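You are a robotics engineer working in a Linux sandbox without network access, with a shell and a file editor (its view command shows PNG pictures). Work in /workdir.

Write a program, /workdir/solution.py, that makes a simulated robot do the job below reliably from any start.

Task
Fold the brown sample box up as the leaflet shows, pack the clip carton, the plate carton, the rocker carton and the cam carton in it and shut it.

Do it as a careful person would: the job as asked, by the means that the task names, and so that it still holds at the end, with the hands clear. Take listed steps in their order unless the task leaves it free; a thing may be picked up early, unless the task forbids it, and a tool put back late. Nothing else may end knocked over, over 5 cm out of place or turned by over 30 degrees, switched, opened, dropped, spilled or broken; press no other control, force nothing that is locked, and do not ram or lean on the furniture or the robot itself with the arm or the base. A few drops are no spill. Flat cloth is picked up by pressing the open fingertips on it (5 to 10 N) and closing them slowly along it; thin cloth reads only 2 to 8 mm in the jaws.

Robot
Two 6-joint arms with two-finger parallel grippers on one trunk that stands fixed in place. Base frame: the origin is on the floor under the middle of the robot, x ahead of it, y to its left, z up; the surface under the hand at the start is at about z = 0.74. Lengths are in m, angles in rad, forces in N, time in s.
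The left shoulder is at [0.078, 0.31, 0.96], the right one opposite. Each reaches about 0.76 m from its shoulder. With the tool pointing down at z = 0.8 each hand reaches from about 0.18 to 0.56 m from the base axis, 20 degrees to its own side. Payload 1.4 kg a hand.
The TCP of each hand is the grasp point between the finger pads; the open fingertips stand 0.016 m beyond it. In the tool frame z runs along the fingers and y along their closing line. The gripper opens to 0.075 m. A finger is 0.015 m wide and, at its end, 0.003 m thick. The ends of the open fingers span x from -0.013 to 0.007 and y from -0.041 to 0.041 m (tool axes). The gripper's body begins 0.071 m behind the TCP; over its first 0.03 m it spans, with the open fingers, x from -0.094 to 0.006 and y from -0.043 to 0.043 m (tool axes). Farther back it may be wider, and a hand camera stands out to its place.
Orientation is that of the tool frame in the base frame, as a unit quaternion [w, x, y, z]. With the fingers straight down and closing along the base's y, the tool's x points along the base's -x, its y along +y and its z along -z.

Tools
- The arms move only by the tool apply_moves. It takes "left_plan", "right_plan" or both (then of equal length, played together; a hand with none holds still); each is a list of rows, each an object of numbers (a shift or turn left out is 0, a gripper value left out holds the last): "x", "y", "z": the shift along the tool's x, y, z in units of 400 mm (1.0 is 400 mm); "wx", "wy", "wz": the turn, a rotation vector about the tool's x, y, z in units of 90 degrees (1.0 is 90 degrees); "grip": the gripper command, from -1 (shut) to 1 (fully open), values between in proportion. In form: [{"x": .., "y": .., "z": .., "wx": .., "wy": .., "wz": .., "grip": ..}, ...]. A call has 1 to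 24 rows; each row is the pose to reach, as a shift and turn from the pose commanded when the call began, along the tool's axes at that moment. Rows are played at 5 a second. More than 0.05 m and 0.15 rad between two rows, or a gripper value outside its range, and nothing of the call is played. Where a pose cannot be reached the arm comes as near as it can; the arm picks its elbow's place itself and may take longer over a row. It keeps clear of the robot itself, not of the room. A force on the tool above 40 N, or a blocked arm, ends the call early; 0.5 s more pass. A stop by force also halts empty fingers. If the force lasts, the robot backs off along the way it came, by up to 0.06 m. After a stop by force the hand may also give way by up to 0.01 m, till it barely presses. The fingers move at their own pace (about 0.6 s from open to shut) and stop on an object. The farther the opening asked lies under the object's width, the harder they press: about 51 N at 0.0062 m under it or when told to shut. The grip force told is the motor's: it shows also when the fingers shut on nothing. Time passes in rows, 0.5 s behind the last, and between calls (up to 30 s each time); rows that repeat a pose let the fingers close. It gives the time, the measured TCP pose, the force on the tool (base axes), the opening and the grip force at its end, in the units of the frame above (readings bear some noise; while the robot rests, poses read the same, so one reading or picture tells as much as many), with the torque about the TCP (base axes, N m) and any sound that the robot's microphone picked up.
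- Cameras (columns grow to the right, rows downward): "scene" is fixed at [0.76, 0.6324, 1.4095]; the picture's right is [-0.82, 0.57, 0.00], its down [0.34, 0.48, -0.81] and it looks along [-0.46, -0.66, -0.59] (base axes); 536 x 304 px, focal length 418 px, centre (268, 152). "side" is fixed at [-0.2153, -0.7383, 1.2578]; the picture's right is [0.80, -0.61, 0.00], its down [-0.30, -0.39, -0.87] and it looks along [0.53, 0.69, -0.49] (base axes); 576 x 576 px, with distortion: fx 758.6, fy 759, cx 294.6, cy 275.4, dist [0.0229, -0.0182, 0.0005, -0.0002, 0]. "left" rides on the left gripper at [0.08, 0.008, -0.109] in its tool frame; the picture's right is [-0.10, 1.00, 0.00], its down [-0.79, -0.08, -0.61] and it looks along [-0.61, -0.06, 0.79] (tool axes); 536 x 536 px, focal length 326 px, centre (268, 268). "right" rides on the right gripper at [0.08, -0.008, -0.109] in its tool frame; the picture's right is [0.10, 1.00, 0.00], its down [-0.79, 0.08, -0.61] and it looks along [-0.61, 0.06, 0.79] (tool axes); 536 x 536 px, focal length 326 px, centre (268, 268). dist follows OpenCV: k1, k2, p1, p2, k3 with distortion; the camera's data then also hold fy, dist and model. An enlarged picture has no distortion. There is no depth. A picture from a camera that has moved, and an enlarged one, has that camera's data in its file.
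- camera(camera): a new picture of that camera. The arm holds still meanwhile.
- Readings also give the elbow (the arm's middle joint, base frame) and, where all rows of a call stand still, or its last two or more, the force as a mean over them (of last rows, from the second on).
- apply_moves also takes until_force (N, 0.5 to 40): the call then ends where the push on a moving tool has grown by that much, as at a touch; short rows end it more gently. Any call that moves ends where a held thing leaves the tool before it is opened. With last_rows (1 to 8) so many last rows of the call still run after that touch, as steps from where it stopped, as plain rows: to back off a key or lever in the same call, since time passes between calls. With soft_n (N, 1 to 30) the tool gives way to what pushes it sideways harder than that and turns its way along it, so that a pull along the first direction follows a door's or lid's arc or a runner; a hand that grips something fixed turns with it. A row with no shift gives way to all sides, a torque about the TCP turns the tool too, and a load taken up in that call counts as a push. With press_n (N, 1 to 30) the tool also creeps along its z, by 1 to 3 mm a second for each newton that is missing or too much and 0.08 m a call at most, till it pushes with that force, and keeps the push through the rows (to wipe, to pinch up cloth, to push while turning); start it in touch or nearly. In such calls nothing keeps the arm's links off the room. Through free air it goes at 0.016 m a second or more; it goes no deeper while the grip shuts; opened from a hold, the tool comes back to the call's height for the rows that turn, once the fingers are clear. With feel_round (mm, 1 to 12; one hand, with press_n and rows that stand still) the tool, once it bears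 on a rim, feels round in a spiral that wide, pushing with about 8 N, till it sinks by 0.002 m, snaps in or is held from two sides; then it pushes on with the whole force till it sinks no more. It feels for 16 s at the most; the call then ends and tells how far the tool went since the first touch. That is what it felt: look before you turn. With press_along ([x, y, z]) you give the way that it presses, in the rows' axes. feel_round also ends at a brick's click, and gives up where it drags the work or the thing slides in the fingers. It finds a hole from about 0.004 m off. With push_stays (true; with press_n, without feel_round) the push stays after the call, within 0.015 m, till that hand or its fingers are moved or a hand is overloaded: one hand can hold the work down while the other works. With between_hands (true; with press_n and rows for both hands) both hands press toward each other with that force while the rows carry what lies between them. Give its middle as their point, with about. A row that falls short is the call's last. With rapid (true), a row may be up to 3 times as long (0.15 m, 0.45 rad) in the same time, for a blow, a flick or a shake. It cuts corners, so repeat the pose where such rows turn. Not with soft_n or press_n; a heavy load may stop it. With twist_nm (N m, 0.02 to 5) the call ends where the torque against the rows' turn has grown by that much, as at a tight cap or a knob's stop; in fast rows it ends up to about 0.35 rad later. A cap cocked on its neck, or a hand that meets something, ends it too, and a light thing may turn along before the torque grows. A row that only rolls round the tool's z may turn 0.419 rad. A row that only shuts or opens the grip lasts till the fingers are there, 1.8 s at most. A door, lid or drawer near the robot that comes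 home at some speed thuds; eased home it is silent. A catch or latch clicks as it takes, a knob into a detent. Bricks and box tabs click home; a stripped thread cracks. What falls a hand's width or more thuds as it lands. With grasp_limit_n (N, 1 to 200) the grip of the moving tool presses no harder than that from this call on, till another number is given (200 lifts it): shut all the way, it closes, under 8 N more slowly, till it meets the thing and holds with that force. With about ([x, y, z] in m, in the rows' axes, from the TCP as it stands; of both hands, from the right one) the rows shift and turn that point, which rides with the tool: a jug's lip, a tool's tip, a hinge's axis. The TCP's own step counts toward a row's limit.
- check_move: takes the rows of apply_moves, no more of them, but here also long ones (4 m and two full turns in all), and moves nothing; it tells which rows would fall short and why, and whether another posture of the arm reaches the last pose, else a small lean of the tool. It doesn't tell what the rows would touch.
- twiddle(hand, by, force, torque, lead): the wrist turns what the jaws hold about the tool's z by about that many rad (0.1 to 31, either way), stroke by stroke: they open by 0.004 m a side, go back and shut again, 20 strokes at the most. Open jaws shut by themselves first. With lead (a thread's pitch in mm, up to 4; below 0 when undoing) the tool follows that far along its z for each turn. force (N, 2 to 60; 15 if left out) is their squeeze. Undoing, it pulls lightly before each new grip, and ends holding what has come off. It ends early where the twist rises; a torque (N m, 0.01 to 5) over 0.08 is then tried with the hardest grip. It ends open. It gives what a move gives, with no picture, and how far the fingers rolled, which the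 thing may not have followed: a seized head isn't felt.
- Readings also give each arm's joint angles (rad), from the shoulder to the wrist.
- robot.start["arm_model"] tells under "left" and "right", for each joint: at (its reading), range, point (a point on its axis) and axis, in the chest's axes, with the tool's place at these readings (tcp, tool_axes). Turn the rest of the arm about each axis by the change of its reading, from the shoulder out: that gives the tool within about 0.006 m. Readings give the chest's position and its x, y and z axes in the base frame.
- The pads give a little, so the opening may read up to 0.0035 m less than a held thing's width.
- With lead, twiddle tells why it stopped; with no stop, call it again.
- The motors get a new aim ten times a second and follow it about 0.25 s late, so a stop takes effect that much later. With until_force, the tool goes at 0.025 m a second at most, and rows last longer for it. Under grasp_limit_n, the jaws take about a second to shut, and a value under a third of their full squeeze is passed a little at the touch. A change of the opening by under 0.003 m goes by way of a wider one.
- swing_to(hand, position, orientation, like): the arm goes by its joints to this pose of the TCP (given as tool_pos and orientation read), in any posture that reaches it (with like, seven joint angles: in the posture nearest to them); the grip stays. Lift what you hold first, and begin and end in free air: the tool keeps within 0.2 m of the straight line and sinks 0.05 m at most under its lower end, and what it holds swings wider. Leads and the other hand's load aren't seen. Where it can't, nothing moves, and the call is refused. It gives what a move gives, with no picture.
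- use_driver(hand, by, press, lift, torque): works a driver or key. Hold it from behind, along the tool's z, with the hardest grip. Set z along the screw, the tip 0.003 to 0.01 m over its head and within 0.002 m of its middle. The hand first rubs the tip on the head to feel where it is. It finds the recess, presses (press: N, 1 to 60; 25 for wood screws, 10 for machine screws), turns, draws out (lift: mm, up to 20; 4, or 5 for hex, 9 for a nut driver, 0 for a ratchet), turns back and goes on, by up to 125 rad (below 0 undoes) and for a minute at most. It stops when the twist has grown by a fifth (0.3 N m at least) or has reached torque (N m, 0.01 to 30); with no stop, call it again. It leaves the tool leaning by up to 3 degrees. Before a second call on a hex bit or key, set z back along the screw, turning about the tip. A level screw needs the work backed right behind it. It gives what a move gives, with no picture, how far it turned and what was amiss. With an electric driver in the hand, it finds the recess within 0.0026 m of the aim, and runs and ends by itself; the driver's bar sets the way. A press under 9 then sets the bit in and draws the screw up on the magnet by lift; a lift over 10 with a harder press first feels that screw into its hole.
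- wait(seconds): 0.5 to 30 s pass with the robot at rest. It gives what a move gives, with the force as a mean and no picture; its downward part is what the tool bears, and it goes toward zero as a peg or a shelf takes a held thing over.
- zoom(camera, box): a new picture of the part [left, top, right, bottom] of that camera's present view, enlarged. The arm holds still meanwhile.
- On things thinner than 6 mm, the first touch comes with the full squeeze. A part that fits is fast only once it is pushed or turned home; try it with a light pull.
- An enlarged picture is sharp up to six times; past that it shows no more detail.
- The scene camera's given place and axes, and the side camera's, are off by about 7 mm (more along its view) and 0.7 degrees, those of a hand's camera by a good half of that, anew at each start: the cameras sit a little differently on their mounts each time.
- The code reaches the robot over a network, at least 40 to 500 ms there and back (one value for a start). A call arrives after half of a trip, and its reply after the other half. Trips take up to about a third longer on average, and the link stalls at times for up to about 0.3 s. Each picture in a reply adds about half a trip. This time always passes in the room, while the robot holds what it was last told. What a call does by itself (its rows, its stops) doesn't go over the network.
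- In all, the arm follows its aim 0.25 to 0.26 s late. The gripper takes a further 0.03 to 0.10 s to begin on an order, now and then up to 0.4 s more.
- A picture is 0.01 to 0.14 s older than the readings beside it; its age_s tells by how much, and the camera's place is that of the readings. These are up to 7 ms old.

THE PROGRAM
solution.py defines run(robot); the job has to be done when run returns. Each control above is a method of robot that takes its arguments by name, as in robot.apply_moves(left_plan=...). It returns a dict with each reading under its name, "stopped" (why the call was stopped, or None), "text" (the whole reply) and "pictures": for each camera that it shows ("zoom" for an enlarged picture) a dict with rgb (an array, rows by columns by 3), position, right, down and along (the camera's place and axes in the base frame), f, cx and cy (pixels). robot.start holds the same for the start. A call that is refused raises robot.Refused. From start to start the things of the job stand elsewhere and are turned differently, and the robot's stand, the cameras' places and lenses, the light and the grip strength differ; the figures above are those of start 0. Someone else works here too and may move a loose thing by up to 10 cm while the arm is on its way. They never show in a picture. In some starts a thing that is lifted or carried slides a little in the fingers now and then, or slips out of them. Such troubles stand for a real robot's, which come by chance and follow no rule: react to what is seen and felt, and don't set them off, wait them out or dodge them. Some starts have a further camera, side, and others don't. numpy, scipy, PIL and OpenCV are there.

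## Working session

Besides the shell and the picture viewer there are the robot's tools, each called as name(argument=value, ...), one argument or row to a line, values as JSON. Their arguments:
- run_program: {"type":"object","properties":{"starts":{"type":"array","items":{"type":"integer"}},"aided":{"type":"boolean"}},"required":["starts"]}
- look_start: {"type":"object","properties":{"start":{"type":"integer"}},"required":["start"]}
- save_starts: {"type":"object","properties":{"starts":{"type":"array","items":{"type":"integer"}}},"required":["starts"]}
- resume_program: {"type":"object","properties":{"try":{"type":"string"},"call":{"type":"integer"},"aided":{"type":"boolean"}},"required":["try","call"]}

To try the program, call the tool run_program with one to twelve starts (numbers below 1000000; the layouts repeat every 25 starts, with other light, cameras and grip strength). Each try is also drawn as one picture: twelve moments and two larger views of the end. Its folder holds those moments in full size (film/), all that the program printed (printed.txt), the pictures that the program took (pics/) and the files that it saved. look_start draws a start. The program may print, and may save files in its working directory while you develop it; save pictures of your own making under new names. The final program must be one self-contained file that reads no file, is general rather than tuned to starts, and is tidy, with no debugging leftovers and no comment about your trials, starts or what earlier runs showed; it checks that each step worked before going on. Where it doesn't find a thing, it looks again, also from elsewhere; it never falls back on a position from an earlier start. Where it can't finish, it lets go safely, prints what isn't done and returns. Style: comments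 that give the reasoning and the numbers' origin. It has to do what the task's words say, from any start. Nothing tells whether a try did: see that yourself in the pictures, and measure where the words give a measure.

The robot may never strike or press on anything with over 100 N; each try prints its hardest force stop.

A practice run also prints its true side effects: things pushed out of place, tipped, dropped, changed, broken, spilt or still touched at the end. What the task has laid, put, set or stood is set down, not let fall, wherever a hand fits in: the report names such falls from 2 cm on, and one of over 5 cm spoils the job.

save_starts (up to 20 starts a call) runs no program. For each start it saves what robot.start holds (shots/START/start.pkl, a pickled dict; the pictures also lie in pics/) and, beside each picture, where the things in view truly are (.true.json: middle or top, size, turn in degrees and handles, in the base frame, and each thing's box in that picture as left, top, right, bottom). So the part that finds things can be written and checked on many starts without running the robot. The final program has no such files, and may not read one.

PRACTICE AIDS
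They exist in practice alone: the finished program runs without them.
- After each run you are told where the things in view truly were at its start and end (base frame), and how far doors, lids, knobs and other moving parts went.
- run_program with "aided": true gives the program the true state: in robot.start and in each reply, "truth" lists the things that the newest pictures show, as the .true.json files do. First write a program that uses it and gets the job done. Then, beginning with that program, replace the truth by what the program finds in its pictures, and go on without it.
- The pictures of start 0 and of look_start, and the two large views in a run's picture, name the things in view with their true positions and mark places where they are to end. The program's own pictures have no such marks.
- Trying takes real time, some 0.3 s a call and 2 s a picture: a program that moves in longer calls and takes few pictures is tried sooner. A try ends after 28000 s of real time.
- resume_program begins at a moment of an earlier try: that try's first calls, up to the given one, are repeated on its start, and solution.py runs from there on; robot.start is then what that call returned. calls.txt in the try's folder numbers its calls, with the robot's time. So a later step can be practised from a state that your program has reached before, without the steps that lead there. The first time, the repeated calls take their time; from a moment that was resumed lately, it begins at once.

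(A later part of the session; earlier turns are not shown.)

View /workdir/v/scenesA.png

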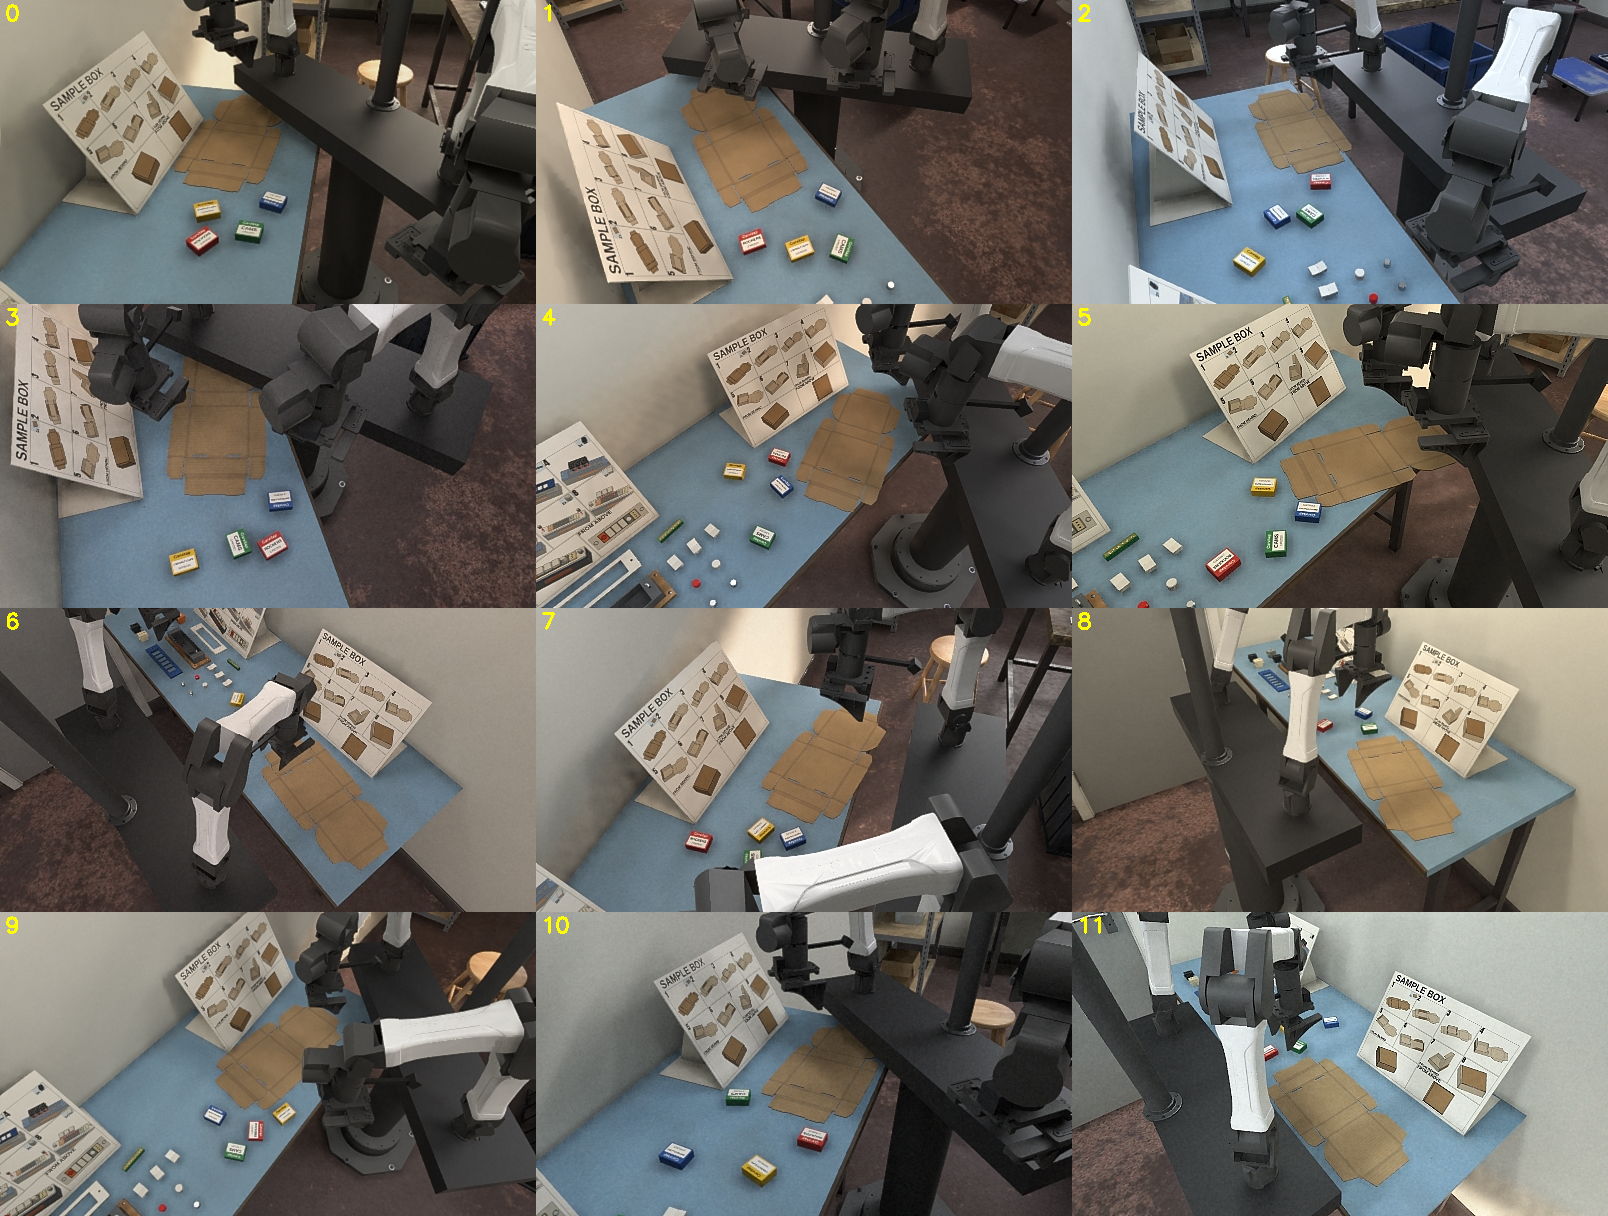

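View /workdir/v/scenesB.png

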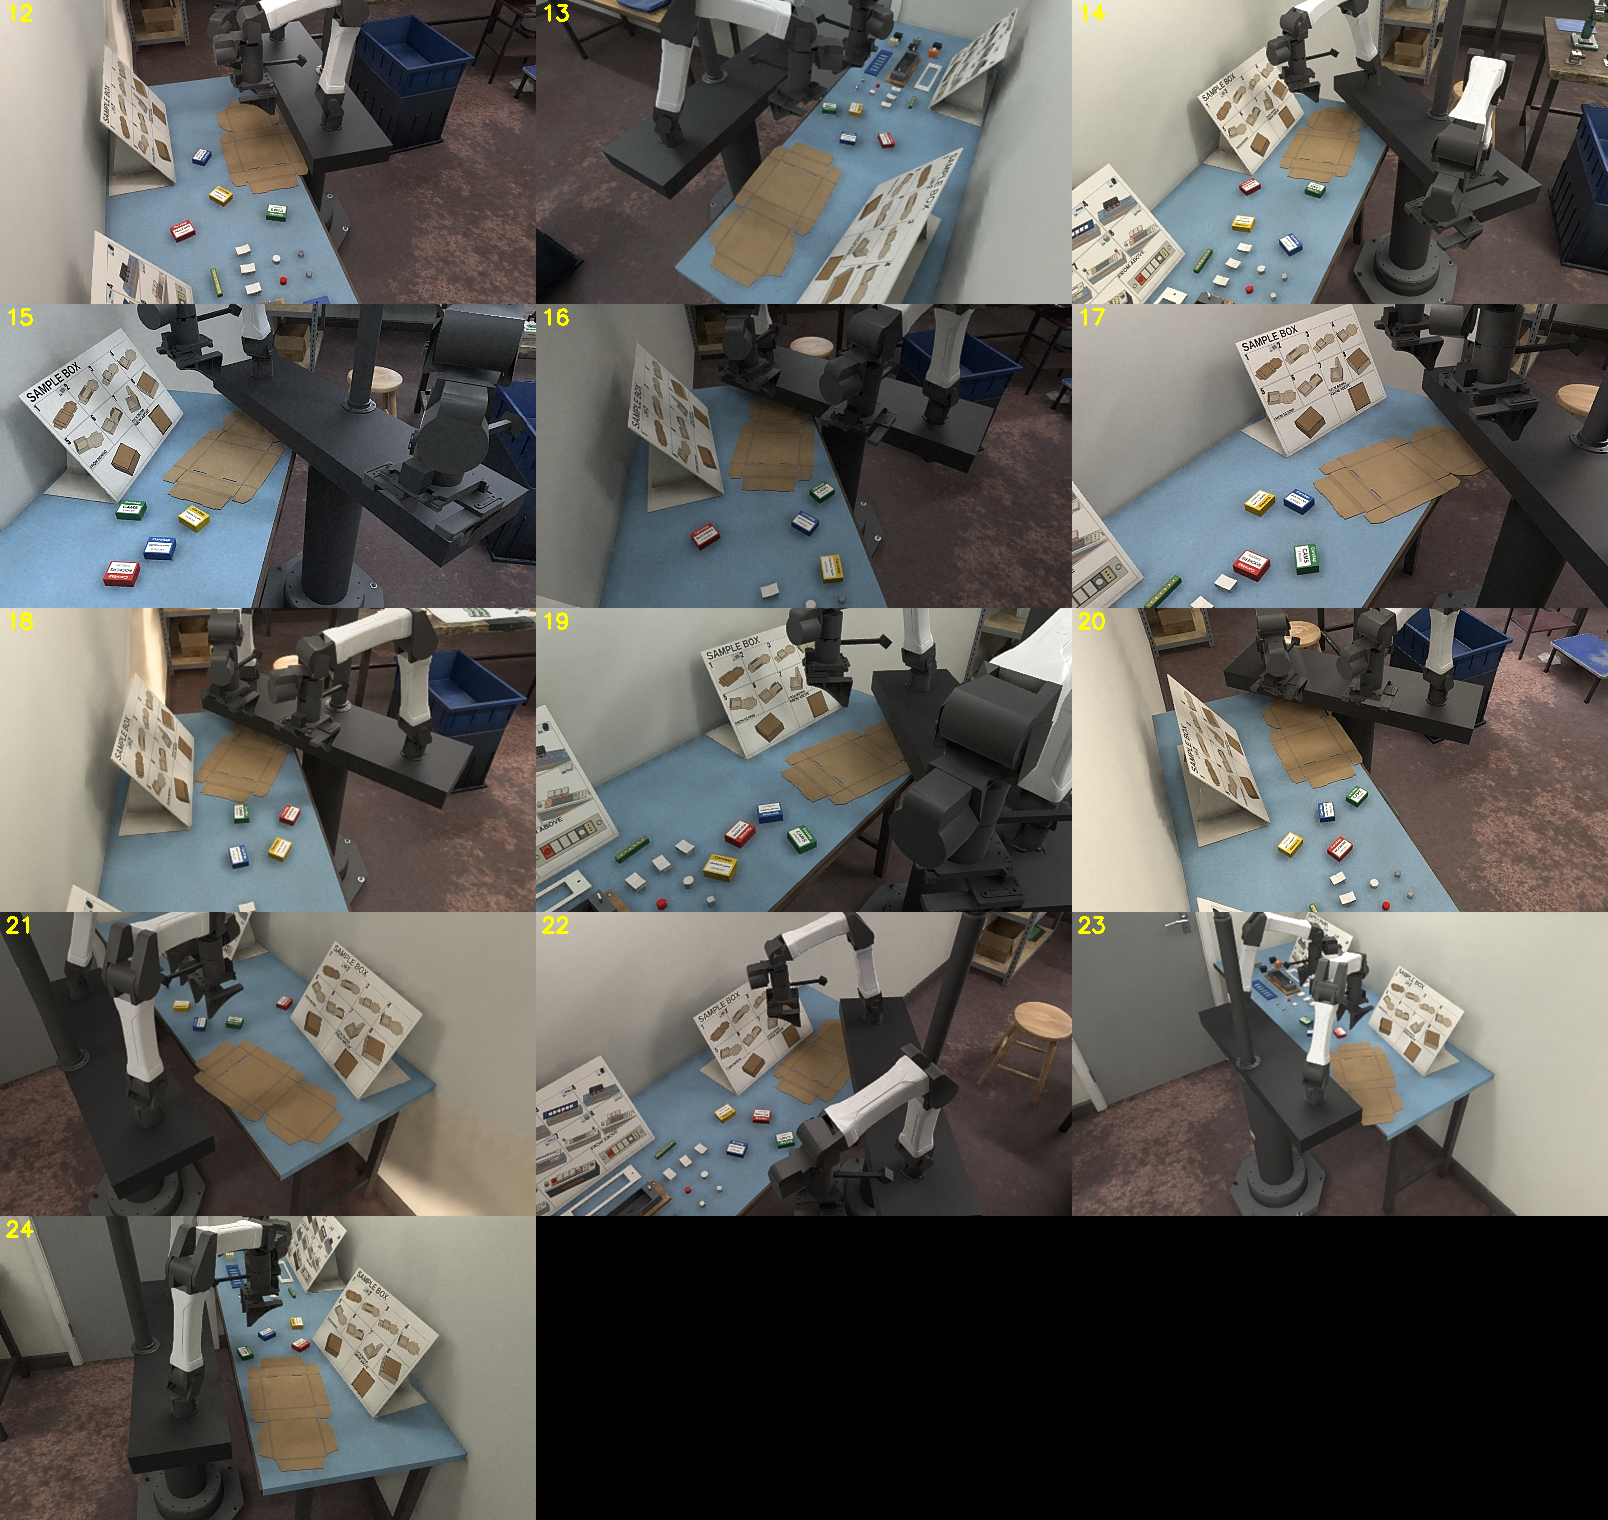

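```bash
cd /workdir; cat > solution.py <<'E'
import cv2, json, numpy as np
def run(robot):
    print([m for m in dir(robot) if not m.startswith('_')])
    for t in robot.start['truth'] if isinstance(robot.start['truth'],list) else robot.start['truth'].items(): print(t)
    for i,b in enumerate([[280,50,460,230],[305,65,385,145],[370,95,460,185],[280,110,370,200],[345,135,435,225],[190,140,350,300],[195,140,285,230],[245,210,339,304]]):
        r=robot.zoom(camera='scene',box=b)
        print(r['text'][:300])
E
python3 - <<'E'
import json,glob
T={}
for f in glob.glob('shots/11/pics/*.true.json'):
    for t in json.load(open(f))['things']: T[t['name']]=t
for t in T.values(): print(t)
T={}
for f in glob.glob('shots/3/pics/*.true.json'):
    for t in json.load(open(f))['things']: T[t['name']]=t
print(T['leaflet'])
E
```

```text
{'name': 'brown sample box', 'centre': [0.326, -0.135, 0.741], 'size': [0.153, 0.153, 0.003], 'yaw': 179.0, 'tilt': 0, 'foot_top_z': [0.74, 0.743]}
{'name': 'clip carton', 'centre': [0.424, 0.205, 0.75], 'size': [0.054, 0.042, 0.02], 'yaw': -6.0, 'tilt': 0, 'foot_top_z': [0.74, 0.76], 'box': [206, 165, 252, 221]}
{'name': 'brown sample box inside', 'top': [0.326, -0.136, 0.743], 'size': [0.126, 0.116], 'yaw': 179.0}
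{'name': 'plate carton', 'centre': [0.568, 0.138, 0.75], 'size': [0.054, 0.042, 0.02], 'yaw': 155.0, 'tilt': 0, 'foot_top_z': [0.74, 0.76], 'box': [196, 274, 223, 317]}
{'name': 'rocker carton', 'centre': [0.296, 0.133, 0.75], 'size': [0.054, 0.042, 0.02], 'yaw': -175.0, 'tilt': 0, 'foot_top_z': [0.74, 0.76], 'box': [70, 17, 156, 106]}
{'name': 'cam carton', 'centre': [0.393, 0.101, 0.75], 'size': [0.054, 0.042, 0.02], 'yaw': -72.0, 'tilt': 0, 'foot_top_z': [0.74, 0.76], 'box': [86, 144, 161, 208]}
{'name': 'brown sample box right front ear', 'centre': [0.228, -0.032, 0.741], 'handles': [[0.233, -0.01, 0.741]], 'moves': 'turns', 'axis': [1.0, -0.01, 0.0], 'pivot': [0.227, -0.06, 0.741], 'now': -0.0, 'shut_open': [90.0, 0.0]}
{'name': 'rocker', 'centre': [0.405, 0.415, 0.747], 'size': [0.022, 0.034, 0.015], 'yaw': -87.0, 'tilt': 0, 'foot_top_z': [0.74, 0.754], 'box': [422, 131, 455, 173]}
{'name': 'brown sample box front wall', 'centre': [0.327, -0.035, 0.741], 'moves': 'turns', 'axis': [1.0, -0.01, 0.0], 'pivot': [0.327, -0.058, 0.741], 'now': -0.0, 'shut_open': [90.0, 0.0], 'box': [0, 147, 33, 200]}
{'name': 'brown sample box wall top', 'centre': [0.328, -0.01, 0.741], 'moves': 'turns', 'axis': [1.0, -0.01, 0.0], 'pivot': [0.328, -0.013, 0.741], 'now': -0.0, 'shut_open': [90.0, 0.0], 'box': [0, 136, 35, 193]}
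{'name': 'dimmer knob', 'centre': [0.33, 0.35, 0.747], 'size': [0.02, 0.02, 0.015], 'yaw': -90.0, 'tilt': 0, 'foot_top_z': [0.74, 0.755], 'box': [363, 59, 391, 88]}
{'name': 'brown sample box right side', 'centre': [0.227, -0.134, 0.741], 'moves': 'turns', 'axis': [0.01, 1.0, 0.0], 'pivot': [0.25, -0.134, 0.741], 'now': 0.0, 'shut_open': [90.0, 0.0]}
{'name': 'brown sample box inner wall', 'centre': [0.328, 0.016, 0.741], 'handles': [[0.328, 0.03, 0.741]], 'moves': 'turns', 'axis': [1.0, -0.01, 0.0], 'pivot': [0.328, -0.006, 0.741], 'now': 0.0, 'shut_open': [90.0, 0.0], 'box': [0, 41, 73, 193]}
{'name': 'lamp lens', 'centre': [0.33, 0.41, 0.746], 'size': [0.018, 0.018, 0.013], 'yaw': -90.0, 'tilt': 0, 'foot_top_z': [0.74, 0.753], 'box': [435, 50, 463, 77]}
{'name': 'leaflet', 'centre': [0.447, -0.387, 0.873], 'size': [0.42, 0.193, 0.265], 'yaw': -137.0, 'tilt': 0, 'foot_top_z': [0.74, 1.005], 'box': [0, 269, 79, 419]}
```

run_program(
  starts=[11],
  aided=true,
)

```text
start 11: the program ran to its end; ended at 2 s after 8 calls; force stops 0; side effects: none; picture: runs/003_start11/film.png
truly, at the start (base frame, m): brown sample box middle [0.326, -0.135, 0.741], turned 179.0 degrees; clip carton middle [0.424, 0.205, 0.75], turned -6.0 degrees; brown sample box inside top [0.326, -0.136, 0.743], turned 179.0 degrees; plate carton middle [0.568, 0.138, 0.75], turned 155.0 degrees; rocker carton middle [0.296, 0.133, 0.75], turned -175.0 degrees; cam carton middle [0.393, 0.101, 0.75], turned -72.0 degrees; brown sample box right front ear middle [0.228, -0.032, 0.741], turned to -0.0 degrees (shut 90.0, open 0.0); rocker middle [0.405, 0.303, 0.747], turned -84.0 degrees; brown sample box front wall middle [0.327, -0.035, 0.741], turned to -0.0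 degrees (shut 90.0, open 0.0); brown sample box wall top middle [0.328, -0.01, 0.741], turned to -0.0 degrees (shut 90.0, open 0.0); dimmer knob middle [0.33, 0.35, 0.747], turned -90.0 degrees; brown sample box right side middle [0.227, -0.134, 0.741], turned to 0.0 degrees (shut 90.0, open 0.0); brown sample box inner wall middle [0.328, 0.016, 0.741], turned to 0.0 degrees (shut 90.0, open 0.0); rocker middle [0.405, 0.359, 0.747], turned -94.0 degrees; lamp lens middle [0.33, 0.41, 0.746], turned -90.0 degrees; rocker middle [0.405, 0.415, 0.747], turned -87.0 degrees
truly, at the end (base frame, m): brown sample box middle [0.326, -0.135, 0.741], turned 179.0 degrees; clip carton middle [0.424, 0.205, 0.75], turned -6.0 degrees; brown sample box inside top [0.326, -0.136, 0.743], turned 179.0 degrees; plate carton middle [0.568, 0.138, 0.75], turned 155.0 degrees; rocker carton middle [0.296, 0.133, 0.75], turned -175.0 degrees; cam carton middle [0.393, 0.101, 0.75], turned -72.0 degrees; brown sample box right front ear middle [0.228, -0.032, 0.741], turned to -0.0 degrees (shut 90.0, open 0.0); rocker middle [0.405, 0.303, 0.747], turned -84.0 degrees; brown sample box front wall middle [0.327, -0.035, 0.741], turned to -0.0 degrees (shut 90.0, open 0.0); brown sample box wall top middle [0.328, -0.01, 0.741], turned to -0.0 degrees (shut 90.0, open 0.0); dimmer knob middle [0.33, 0.35, 0.747], turned -90.0 degrees; brown sample box right side middle [0.227, -0.134, 0.741], turned to 0.0 degrees (shut 90.0, open 0.0); brown sample box inner wall middle [0.328, 0.016, 0.741], turned to 0.0 degrees (shut 90.0, open 0.0); rocker middle [0.405, 0.359, 0.747], turned -94.0 degrees; lamp lens middle [0.33, 0.41, 0.746], turned -90.0 degrees; rocker middle [0.405, 0.415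, 0.747], turned -87.0 degrees
truly, parts that move: brown sample box right front ear turns from 90 (shut) to 0 (open) degrees: -0 at the start, -0 to -0 on the way, -0 at the end; brown sample box front wall turns from 90 (shut) to 0 (open) degrees: -0 at the start, -0 to -0 on the way, -0 at the end; brown sample box wall top turns from 90 (shut) to 0 (open) degrees: -0 at the start, -0 to -0 on the way, -0 at the end; brown sample box right side turns from 90 (shut) to 0 (open) degrees: 0 at the start, 0 to 0 on the way, 0 at the end; brown sample box inner wall turns from 90 (shut) to 0 (open) degrees: 0 at the start, 0 to 0 on the way, 0 at the end
0}
{'name': 'plate carton', 'centre': [0.568, 0.138, 0.75], 'size': [0.054, 0.042, 0.02], 'yaw': 155.0, 'tilt': 0, 'foot_top_z': [0.74, 0.76]}
{'name': 'rocker carton', 'centre': [0.296, 0.133, 0.75], 'size': [0.054, 0.042, 0.02], 'yaw': -175.0, 'tilt': 0, 'foot_top_z': [0.74, 0.76]}
{'name': 'cam carton', 'centre': [0.393, 0.101, 0.75], 'size': [0.054, 0.042, 0.02], 'yaw': -72.0, 'tilt': 0, 'foot_top_z': [0.74, 0.76]}
{'name': 'brown sample box right front ear', 'centre': [0.228, -0.032, 0.741], 'handles': [[0.233, -0.01, 0.741]], 'moves': 'turns', 'axis': [1.0, -0.01, 0.0], 'pivot': [0.227, -0.06, 0.741], 'now': -0.0, 'shut_open': [90.0, 0.0]}
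{'name': 'rocker', 'centre': [0.405, 0.303, 0.747], 'size': [0.022, 0.034, 0.015], 'yaw': -84.0, 'tilt': 0, 'foot_top_z': [0.74, 0.754]}
{'name': 'brown sample box front wall', 'centre': [0.327, -0.035, 0.741], 'moves': 'turns', 'axis': [1.0, -0.01, 0.0], 'pivot': [0.327, -0.058, 0.741], 'now': -0.0, 'shut_open': [90.0, 0.0]}
{'name': 'brown sample box wall top', 'centre': [0.328, -0.01, 0.741], 'moves': 'turns', 'axis': [1.0, -0.01, 0.0], 'pivot': [0.328, -0.013, 0.741], 'now': -0.0, 'shut_open': [90.0, 0.0]}
{'name': 'dimmer knob', 'centre': [0.33, 0.35, 0.747], 'size': [0.02, 0.02, 0.015], 'yaw': -90.0, 'tilt': 0, 'foot_top_z': [0.74, 0.755]}
{'name': 'brown sample box right side', 'centre': [0.227, -0.134, 0.741], 'moves': 'turns', 'axis': [0.01, 1.0, 0.0], 'pivot': [0.25, -0.134, 0.741], 'now': 0.0, 'shut_open': [90.0, 0.0]}
{'name': 'brown sample box inner wall', 'centre': [0.328, 0.016, 0.741], 'handles': [[0.328, 0.03, 0.741]], 'moves': 'turns', 'axis': [1.0, -0.01, 0.0], 'pivot': [0.328, -0.006, 0.741], 'now': 0.0, 'shut_open': [90.0, 0.0]}
{'name': 'rocker', 'centre': [0.405, 0.359, 0.747], 'size': [0.022, 0.034, 0.015], 'yaw': -94.0, 'tilt': 0, 'foot_top_z': [0.74, 0.754]}
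{'name': 'lamp lens', 'centre': [0.33, 0.41, 0.746], 'size': [0.018, 0.018, 0.013], 'yaw': -90.0, 'tilt': 0, 'foot_top_z': [0.74, 0.753]}
{'name': 'rocker', 'centre': [0.405, 0.415, 0.747], 'size': [0.022, 0.034, 0.015], 'yaw': -87.0, 'tilt': 0, 'foot_top_z': [0.74, 0.754]}
1.69 times; it has an f, cx and cy of its own
3.80 times; it has an f, cx and cy of its own
3.38 times; it has an f, cx and cy of its own
3.38 times; it has an f, cx and cy of its own
3.38 times; it has an f, cx and cy of its own
1.90 times; it has an f, cx and cy of its own
3.38 times; it has an f, cx and cy of its own
3.23 times; it has an f, cx and cy of its own
```

```bash
cd /workdir; ls -R runs/003_start11 | head -60; cat runs/003_start11/calls.txt; head -3 runs/003_start11/printed.txt; cat > solution.py <<'E'
import cv2, json, numpy as np
def run(robot):
    for x in range(160,330,55):
      for y in range(0,150,40):
        r=robot.zoom(camera='scene',box=[x,y,x+89,y+50])
E
```

```text
runs/003_start11:
calls.txt
film
film.png
pics
printed.txt
solution.py

runs/003_start11/film:
00_0s.png
01_0s.png
02_0s.png
03_0s.png
04_0s.png
05_0s.png
06_2s.png
07_2s.png
08_2s.png
09_2s.png
10_2s.png
11_2s.png

runs/003_start11/pics:
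000_left.json
000_left.png
000_right.json
000_right.png
000_scene.json
000_scene.png
000_side.json
000_side.png
001_zoom.json
001_zoom.png
002_zoom.json
002_zoom.png
003_zoom.json
003_zoom.png
004_zoom.json
004_zoom.png
005_zoom.json
005_zoom.png
006_zoom.json
006_zoom.png
007_zoom.json
007_zoom.png
008_zoom.json
008_zoom.png
1 0.1 s zoom
2 0.3 s zoom
3 0.7 s zoom
4 0.9 s zoom
5 1.1 s zoom
6 1.4 s zoom
7 1.6 s zoom
8 1.8 s zoom
['Refused', 'start']
{'name': 'brown sample box', 'centre': [0.326, -0.135, 0.741], 'size': [0.153, 0.153, 0.003], 'yaw': 179.0, 'tilt': 0, 'foot_top_z': [0.74, 0.743]}
{'name': 'clip carton', 'centre': [0.424, 0.205, 0.75], 'size': [0.054, 0.042, 0.02], 'yaw': -6.0, 'tilt': 0, 'foot_top_z': [0.74, 0.76]}
```

View /workdir/runs/003_start11/film.png

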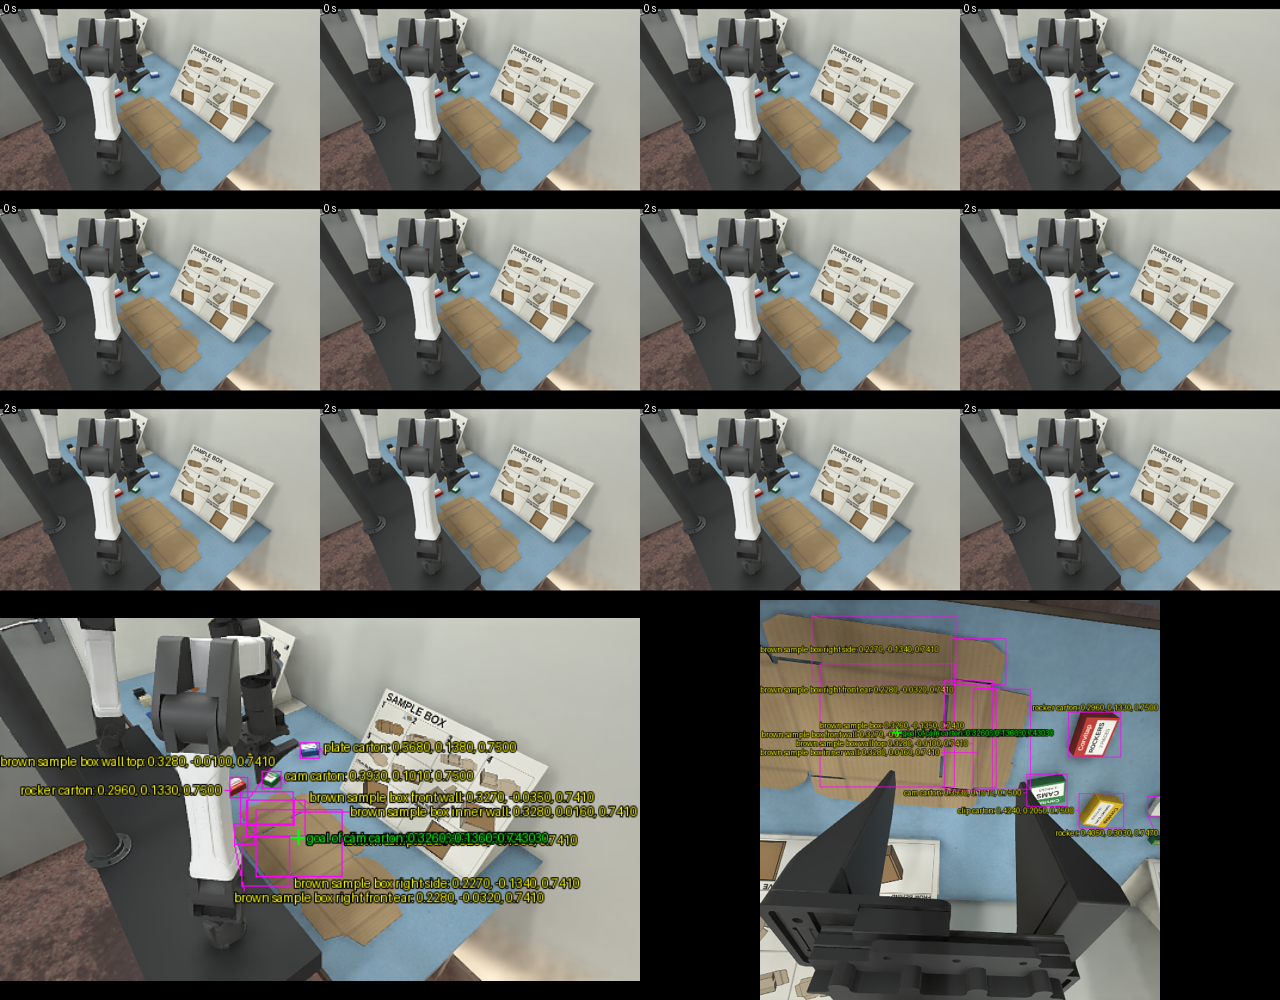

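run_program(
  starts=[17],
  aided=true,
)

```text
start 17: the program ran to its end; ended at 2 s after 16 calls; force stops 0; side effects: none; picture: runs/004_start17/film.png
truly, at the start (base frame, m): brown sample box middle [0.362, -0.13, 0.741], turned 109.0 degrees; clip carton middle [0.672, -0.092, 0.75], turned 47.0 degrees; brown sample box inside top [0.36, -0.131, 0.743], turned 109.0 degrees; plate carton middle [0.589, -0.076, 0.75], turned 131.0 degrees; rocker carton middle [0.701, 0.075, 0.75], turned -40.0 degrees; cam carton middle [0.6, 0.084, 0.75], turned 87.0 degrees; brown sample box back wall middle [0.268, -0.162, 0.741], turned to -0.0 degrees (shut 90.0, open 0.0); brown sample box left back ear middle [0.3, -0.255, 0.741], turned to 0.0 degrees (shut 90.0, open 0.0); brown sample box lid middle [0.179, -0.192, 0.741], turned to -0.0 degrees (shut 90.0, open 0.0); brown sample box left side middle [0.394, -0.224, 0.741], turned to -0.0 degrees (shut 90.0, open 0.0); brown sample box right back ear middle [0.237, -0.068, 0.741], turned to 0.0 degrees (shut 90.0, open 0.0); brown sample box left lid wing middle [0.205, -0.277, 0.741], turned to 0.0 degrees (shut 90.0, open 0.0); brown sample box right side middle [0.33, -0.036, 0.741], turned to -0.0 degrees (shut 90.0, open 0.0); brown sample box right lid wing middle [0.148, -0.108, 0.741], turned to 0.0 degrees (shut 90.0, open 0.0); brown sample box front wall middle [0.456, -0.098, 0.741], turned to -0.0 degrees (shut 90.0, open 0.0); brown sample box right front ear middle [0.427, -0.004, 0.741], turned to -0.0 degrees (shut 90.0, open 0.0)
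truly, at the end (base frame, m): brown sample box middle [0.362, -0.13, 0.741], turned 109.0 degrees; clip carton middle [0.672, -0.092, 0.75], turned 47.0 degrees; brown sample box inside top [0.36, -0.131, 0.743], turned 109.0 degrees; plate carton middle [0.589, -0.076, 0.75], turned 131.0 degrees; rocker carton middle [0.701, 0.075, 0.75], turned -40.0 degrees; cam carton middle [0.6, 0.084, 0.75], turned 87.0 degrees; brown sample box back wall middle [0.268, -0.162, 0.741], turned to -0.0 degrees (shut 90.0, open 0.0); brown sample box left back ear middle [0.3, -0.255, 0.741], turned to 0.0 degrees (shut 90.0, open 0.0); brown sample box lid middle [0.179, -0.192, 0.741], turned to -0.0 degrees (shut 90.0, open 0.0); brown sample box left side middle [0.394, -0.224, 0.741], turned to -0.0 degrees (shut 90.0, open 0.0); brown sample box right back ear middle [0.237, -0.068, 0.741], turned to 0.0 degrees (shut 90.0, open 0.0); brown sample box left lid wing middle [0.205, -0.277, 0.741], turned to 0.0 degrees (shut 90.0, open 0.0); brown sample box right side middle [0.33, -0.036, 0.741], turned to -0.0 degrees (shut 90.0, open 0.0); brown sample box right lid wing middle [0.148, -0.108, 0.741], turned to 0.0 degrees (shut 90.0, open 0.0); brown sample box front wall middle [0.456, -0.098, 0.741], turned to -0.0 degrees (shut 90.0, open 0.0); brown sample box right front ear middle [0.427, -0.004, 0.741], turned to -0.0 degrees (shut 90.0, open 0.0)
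truly, parts that move: brown sample box back wall turns from 90 (shut) to 0 (open) degrees: -0 at the start, -0 to -0 on the way, -0 at the end; brown sample box left back ear turns from 90 (shut) to 0 (open) degrees: 0 at the start, 0 to 0 on the way, 0 at the end; brown sample box lid turns from 90 (shut) to 0 (open) degrees: -0 at the start, -0 to -0 on the way, -0 at the end; brown sample box left side turns from 90 (shut) to 0 (open) degrees: -0 at the start, -0 to -0 on the way, -0 at the end; brown sample box right back ear turns from 90 (shut) to 0 (open) degrees: 0 at the start, 0 to 0 on the way, 0 at the end; brown sample box left lid wing turns from 90 (shut) to 0 (open) degrees: 0 at the start, 0 to 0 on the way, 0 at the end; brown sample box right side turns from 90 (shut) to 0 (open) degrees: -0 at the start, -0 to -0 on the way, -0 at the end; brown sample box right lid wing turns from 90 (shut) to 0 (open) degrees: 0 at the start, 0 to 0 on the way, 0 at the end
```

```bash
cd /workdir; cat > t1.py <<'E'
import cv2,json,numpy as np,glob
d='runs/004_start17/pics/'
c0=json.load(open(d+'000_scene.json'))
def P(c): return np.array([[c['f'],0,c['cx']],[0,c['f'],c['cy']],[0,0,1]])@np.array([c['right'],c['down'],c['along']])
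# leaflet corners in scene picture
src=np.float32([[162,37],[287,2],[313,94],[212,153]]); W,H=1680,1200
dst=np.float32([[0,0],[W,0],[W,H],[0,H]])
M=cv2.getPerspectiveTransform(src,dst)
out=np.zeros((H,W,3));wt=np.zeros((H,W,1))
for f in sorted(glob.glob(d+'*zoom.png')):
    c=json.load(open(f[:-3]+'json')); im=cv2.imread(f)
    Hh=M@P(c0)@np.linalg.inv(P(c))
    w=cv2.warpPerspective(im,Hh,(W,H),flags=cv2.INTER_CUBIC); m=cv2.erode(cv2.warpPerspective(np.ones(im.shape[:2],np.uint8),Hh,(W,H)),np.ones((9,9)))[...,None]
    out+=w*m; wt+=m
print(c,im.shape)
cv2.imwrite('v/leaflet.png',(out/np.maximum(wt,1)).astype(np.uint8))
E
python3 t1.py
```

```text
{'position': [0.6549, 0.6083, 1.3867], 'right': [-0.9708, 0.2397, 0.0], 'down': [0.1433, 0.5804, -0.8016], 'along': [-0.1922, -0.7783, -0.5978], 'f': 2515.1, 'cx': -343.3, 'cy': 194.2, 'age_s': 0.048} (304, 536, 3)
```

View /workdir/v/leaflet.png

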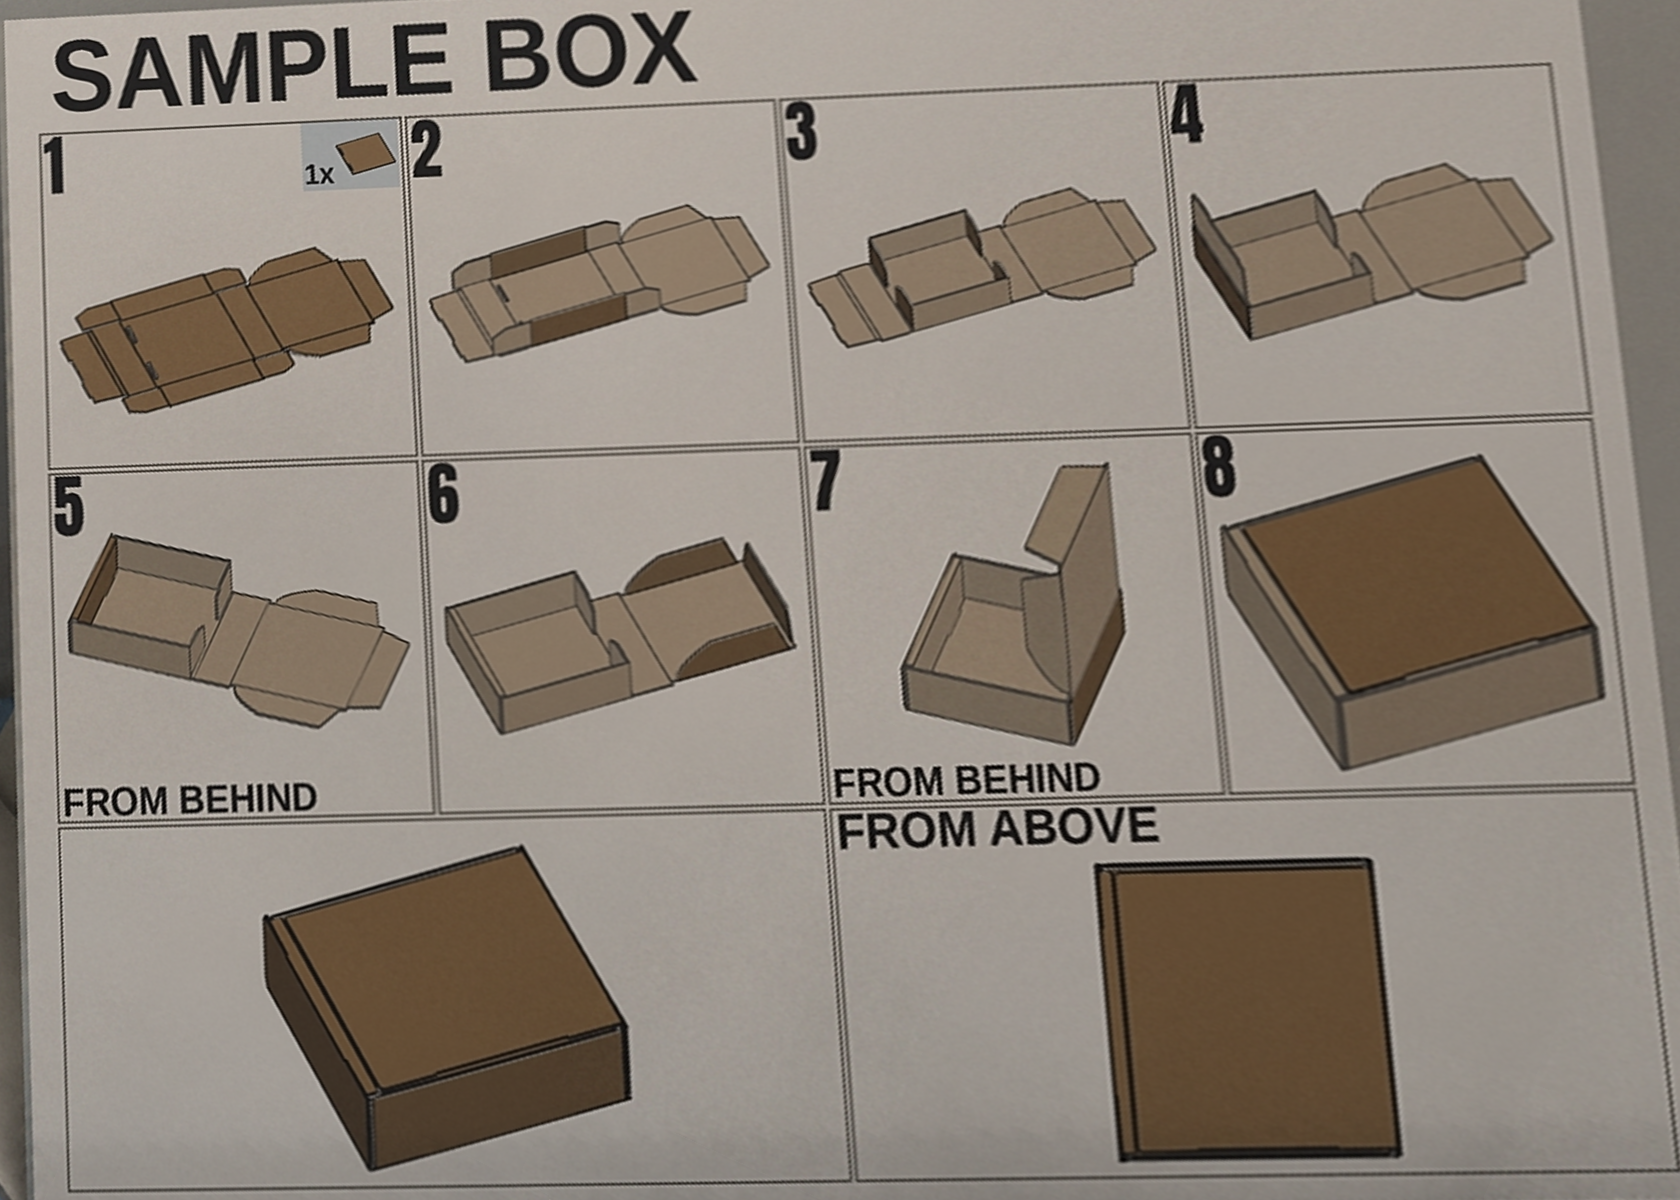

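```bash
cd /workdir; cat > t2.py <<'E'
import json,glob,numpy as np,collections
D=collections.defaultdict(lambda:collections.defaultdict(list))
for s in range(25):
    T={}
    for f in glob.glob(f'shots/{s}/pics/*.true.json'):
        for t in json.load(open(f))['things']: T[t['name']]=t
    b=T['brown sample box']; c=np.array(b['centre']); a=np.radians(b['yaw']-180)
    R=np.array([[np.cos(a),-np.sin(a),0],[np.sin(a),np.cos(a),0],[0,0,1]])
    for n,t in T.items():
        if 'pivot' in t:
            D[n]['c'].append(R.T@(t['centre']-c)); D[n]['p'].append(R.T@(t['pivot']-c)); D[n]['a'].append(R.T@t['axis']); D[n]['so'].append(t['shut_open'])
            if 'handles' in t: D[n]['h'].append(R.T@(t['handles'][0]-c))
    print(s,c[:2],b['yaw']-180,[tuple(np.round(R.T@(t['centre']-c),3)[:2].tolist()) for n,t in T.items() if 'carton' in n or 'leaflet' in n])
for n,d in D.items():
    print(n[17:],len(d['c']),{k:(np.mean(v,0)*(1000 if k in 'cph' else 1)).round(1).tolist() for k,v in d.items()})
E
python3 t2.py; pip list 2>/dev/null | head -50; which gcc g++ cc clang
```

```text
0 [ 0.317 -0.194] -47.0 [(-0.023, 0.258), (-0.162, 0.196), (-0.044, 0.344), (-0.131, 0.298)]
1 [ 0.363 -0.128] -48.0 [(0.019, 0.311), (-0.112, 0.229), (0.103, 0.241), (-0.064, 0.359)]
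2 [ 0.364 -0.184] 0.0 [(0.266, 0.41), (0.173, 0.308), (0.031, 0.235), (0.101, 0.338)]
3 [ 0.295 -0.117] -61.0 [(0.057, 0.331), (-0.153, 0.192), (-0.134, 0.296), (-0.059, 0.292), (0.31, 0.002)]
4 [ 0.409 -0.086] -24.0 [(0.285, 0.177), (0.139, 0.172), (0.185, 0.083), (0.123, 0.326)]
5 [ 0.428 -0.076] -70.0 [(-0.013, 0.234), (-0.124, 0.163), (-0.186, 0.364), (-0.178, 0.253)]
6 [ 0.474 -0.226] -4.0 [(-0.018, 0.433), (-0.11, 0.258), (0.041, 0.312), (0.022, 0.228)]
7 [ 0.391 -0.185] -11.0 [(0.031, 0.256), (-0.05, 0.237), (0.146, 0.356), (0.001, 0.338)]
8 [ 0.444 -0.187] -16.0 [(-0.219, 0.37), (0.006, 0.332), (-0.158, 0.29), (-0.007, 0.226)]
9 [ 0.518 -0.032] -52.0 [(-0.165, 0.101), (-0.025, 0.248), (-0.144, 0.195), (-0.147, 0.278)]
10 [ 0.292 -0.084] -47.0 [(-0.011, 0.359), (0.159, 0.395), (-0.071, 0.237), (0.147, 0.178)]
11 [ 0.326 -0.135] -1.0 [(0.092, 0.342), (0.237, 0.277), (-0.035, 0.267), (0.063, 0.237)]
12 [0.263 0.242] 0.0 [(0.163, 0.165), (0.192, -0.014), (0.282, 0.262), (0.026, 0.264)]
13 [ 0.391 -0.2  ] -357.0 [(0.048, 0.416), (0.081, 0.263), (0.198, 0.314), (-0.041, 0.377)]
14 [ 0.347 -0.128] -38.0 [(0.119, 0.41), (-0.035, 0.452), (0.164, 0.256), (-0.039, 0.224), (0.254, -0.026)]
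15 [ 0.287 -0.12 ] -57.0 [(-0.038, 0.225), (-0.02, 0.324), (0.01, 0.404), (0.105, 0.257)]
16 [ 0.306 -0.087] -60.0 [(-0.168, 0.397), (-0.107, 0.281), (0.126, 0.329), (-0.147, 0.178)]
17 [ 0.362 -0.13 ] -71.0 [(0.065, 0.305), (0.023, 0.232), (-0.083, 0.387), (-0.125, 0.295)]
18 [ 0.269 -0.16 ] -73.0 [(-0.221, 0.306), (-0.129, 0.361), (-0.211, 0.182), (-0.081, 0.221), (0.207, 0.166)]
19 [ 0.29  -0.101] -59.0 [(-0.127, 0.438), (-0.05, 0.278), (-0.068, 0.364), (-0.157, 0.266)]
20 [ 0.289 -0.036] -45.0 [(0.198, 0.335), (0.071, 0.274), (0.086, 0.398), (-0.031, 0.257)]
21 [ 0.385 -0.226] -344.0 [(0.092, 0.421), (0.066, 0.297), (0.351, 0.155), (0.152, 0.213)]
22 [ 0.259 -0.196] -37.0 [(0.133, 0.357), (0.014, 0.438), (0.027, 0.3), (-0.088, 0.332), (0.229, 0.057)]
23 [ 0.364 -0.167] -25.0 [(0.058, 0.413), (-0.165, 0.274), (-0.047, 0.247), (-0.185, 0.366)]
24 [ 0.372 -0.164] -6.0 [(0.085, 0.365), (-0.035, 0.303), (0.078, 0.225), (-0.121, 0.197)]
right side 24 {'c': [-99.0, 0.3, 0.0], 'p': [-76.4, 0.3, 0.0], 'a': [0.0, 1.0, 0.0], 'so': [90.0, 0.0]}
back wall 21 {'c': [-0.2, -99.1, 0.0], 'p': [0.0, -76.5, 0.0], 'a': [-1.0, 0.0, 0.0], 'so': [90.0, 0.0]}
front wall 22 {'c': [0.2, 99.5, 0.0], 'p': [0.2, 76.8, 0.0], 'a': [1.0, -0.0, 0.0], 'so': [90.0, 0.0]}
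right back ear 21 {'c': [-99.2, -98.3, 0.0], 'p': [-99.8, -72.9, 0.0], 'a': [-1.0, 0.0, 0.0], 'so': [90.0, 0.0], 'h': [-95.0, -117.3, 0.0]}
right front ear 22 {'c': [-98.7, 102.1, -0.0], 'p': [-99.6, 73.5, 0.0], 'a': [1.0, -0.0, 0.0], 'so': [90.0, 0.0], 'h': [-94.5, 124.3, -0.0]}
wall top 20 {'c': [0.3, 125.3, 0.0], 'p': [0.4, 121.8, 0.0], 'a': [1.0, -0.0, 0.0], 'so': [90.0, 0.0]}
left side 19 {'c': [99.2, 0.1, 0.0], 'p': [76.6, -0.0, 0.0], 'a': [-0.0, -1.0, 0.0], 'so': [90.0, 0.0]}
inner wall 16 {'c': [0.2, 151.0, 0.0], 'p': [0.3, 128.5, 0.0], 'a': [1.0, -0.0, 0.0], 'so': [90.0, 0.0], 'h': [0.2, 164.9, 0.0]}
left back ear 15 {'c': [98.7, -98.7, 0.0], 'p': [99.6, -73.2, 0.0], 'a': [-1.0, 0.0, 0.0], 'so': [90.0, 0.0], 'h': [89.6, -117.8, 0.0]}
left front ear 14 {'c': [99.2, 101.8, 0.0], 'p': [100.1, 73.3, 0.0], 'a': [1.0, -0.0, 0.0], 'so': [90.0, 0.0], 'h': [90.0, 124.1, 0.0]}
lid 7 {'c': [-0.4, -193.0, 0.0], 'p': [-0.3, -121.5, -0.1], 'a': [-1.0, 0.0, 0.0], 'so': [90.0, 0.0]}
right lid wing 6 {'c': [-89.4, -195.8, 0.0], 'p': [-72.2, -193.3, 0.0], 'a': [0.0, 1.0, 0.0], 'so': [90.0, 0.0], 'h': [-101.4, -206.2, 0.0]}
left lid wing 6 {'c': [88.8, -196.2, 0.0], 'p': [71.5, -193.4, 0.0], 'a': [-0.0, -1.0, 0.0], 'so': [90.0, 0.0], 'h': [100.4, -206.5, 0.0]}
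lid flap 4 {'c': [-0.6, -282.7, 0.0], 'p': [-0.7, -264.6, 0.0], 'a': [-1.0, 0.0, 0.0], 'so': [90.0, 0.0], 'h': [-0.7, -293.7, 0.0]}which: no gcc in (/usr/local/sbin:/usr/local/bin:/usr/sbin:/usr/bin:/sbin:/bin)
which: no g++ in (/usr/local/sbin:/usr/local/bin:/usr/sbin:/usr/bin:/sbin:/bin)
which: no cc in (/usr/local/sbin:/usr/local/bin:/usr/sbin:/usr/bin:/sbin:/bin)
which: no clang in (/usr/local/sbin:/usr/local/bin:/usr/sbin:/usr/bin:/sbin:/bin)
```

```bash
cd /workdir; cat > solution.py <<'E'
import cv2, json, time, numpy as np
def run(robot):
    t=time.time()
    r=robot.apply_moves(right_plan=[{'z':0.05},{'z':0.1}])
    print(time.time()-t, type(r), list(r), type(r['pictures']), list(r['pictures'])); print(r['text'][:1500]); t=time.time()
    print('truth',len(r.get('truth',[])))
    r=robot.check_move(right_plan=[{'x':-0.5},{'x':-1.0}])
    print(time.time()-t, list(r)); print(r['text'][:1500]); t=time.time()
    r=robot.check_move(right_plan=[{'x':-0.05}])
    print(time.time()-t, list(r)); print(r['text'][:1500]); t=time.time()
    r=robot.camera(camera='right')
    print(time.time()-t, list(r)); print(r['text'][:1500]); t=time.time()
    print('truth',[x['name'] for x in r.get('truth',[])])
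    r=robot.wait(seconds=5)
    print(time.time()-t, list(r)); print(r['text'][:1500]); t=time.time()
    r=robot.apply_moves(right_plan=[{'z':0.02*i,'grip':-1} for i in range(1,24)],until_force=8)
    print(time.time()-t, list(r['pictures'])); print(r['text'][:1500]); t=time.time()
    r=robot.apply_moves(right_plan=[{'z':0}]*3)
    print(time.time()-t, list(r['pictures'])); print(r['text'][:1500]); t=time.time()
    for i in range(4):
        r=robot.apply_moves(right_plan=[{'z':0.01}]*3)
        print(time.time()-t, r['right_tool_pos'], r['right_contact_force'],r['right_orientation']); t=time.time()
    for i in range(9):
        r=robot.apply_moves(right_plan=[{'z':-0.01}]*3)
        print(time.time()-t, r['right_tool_pos'], r['right_contact_force'],r['right_orientation']); t=time.time()
E
```

```text
(no output)
```

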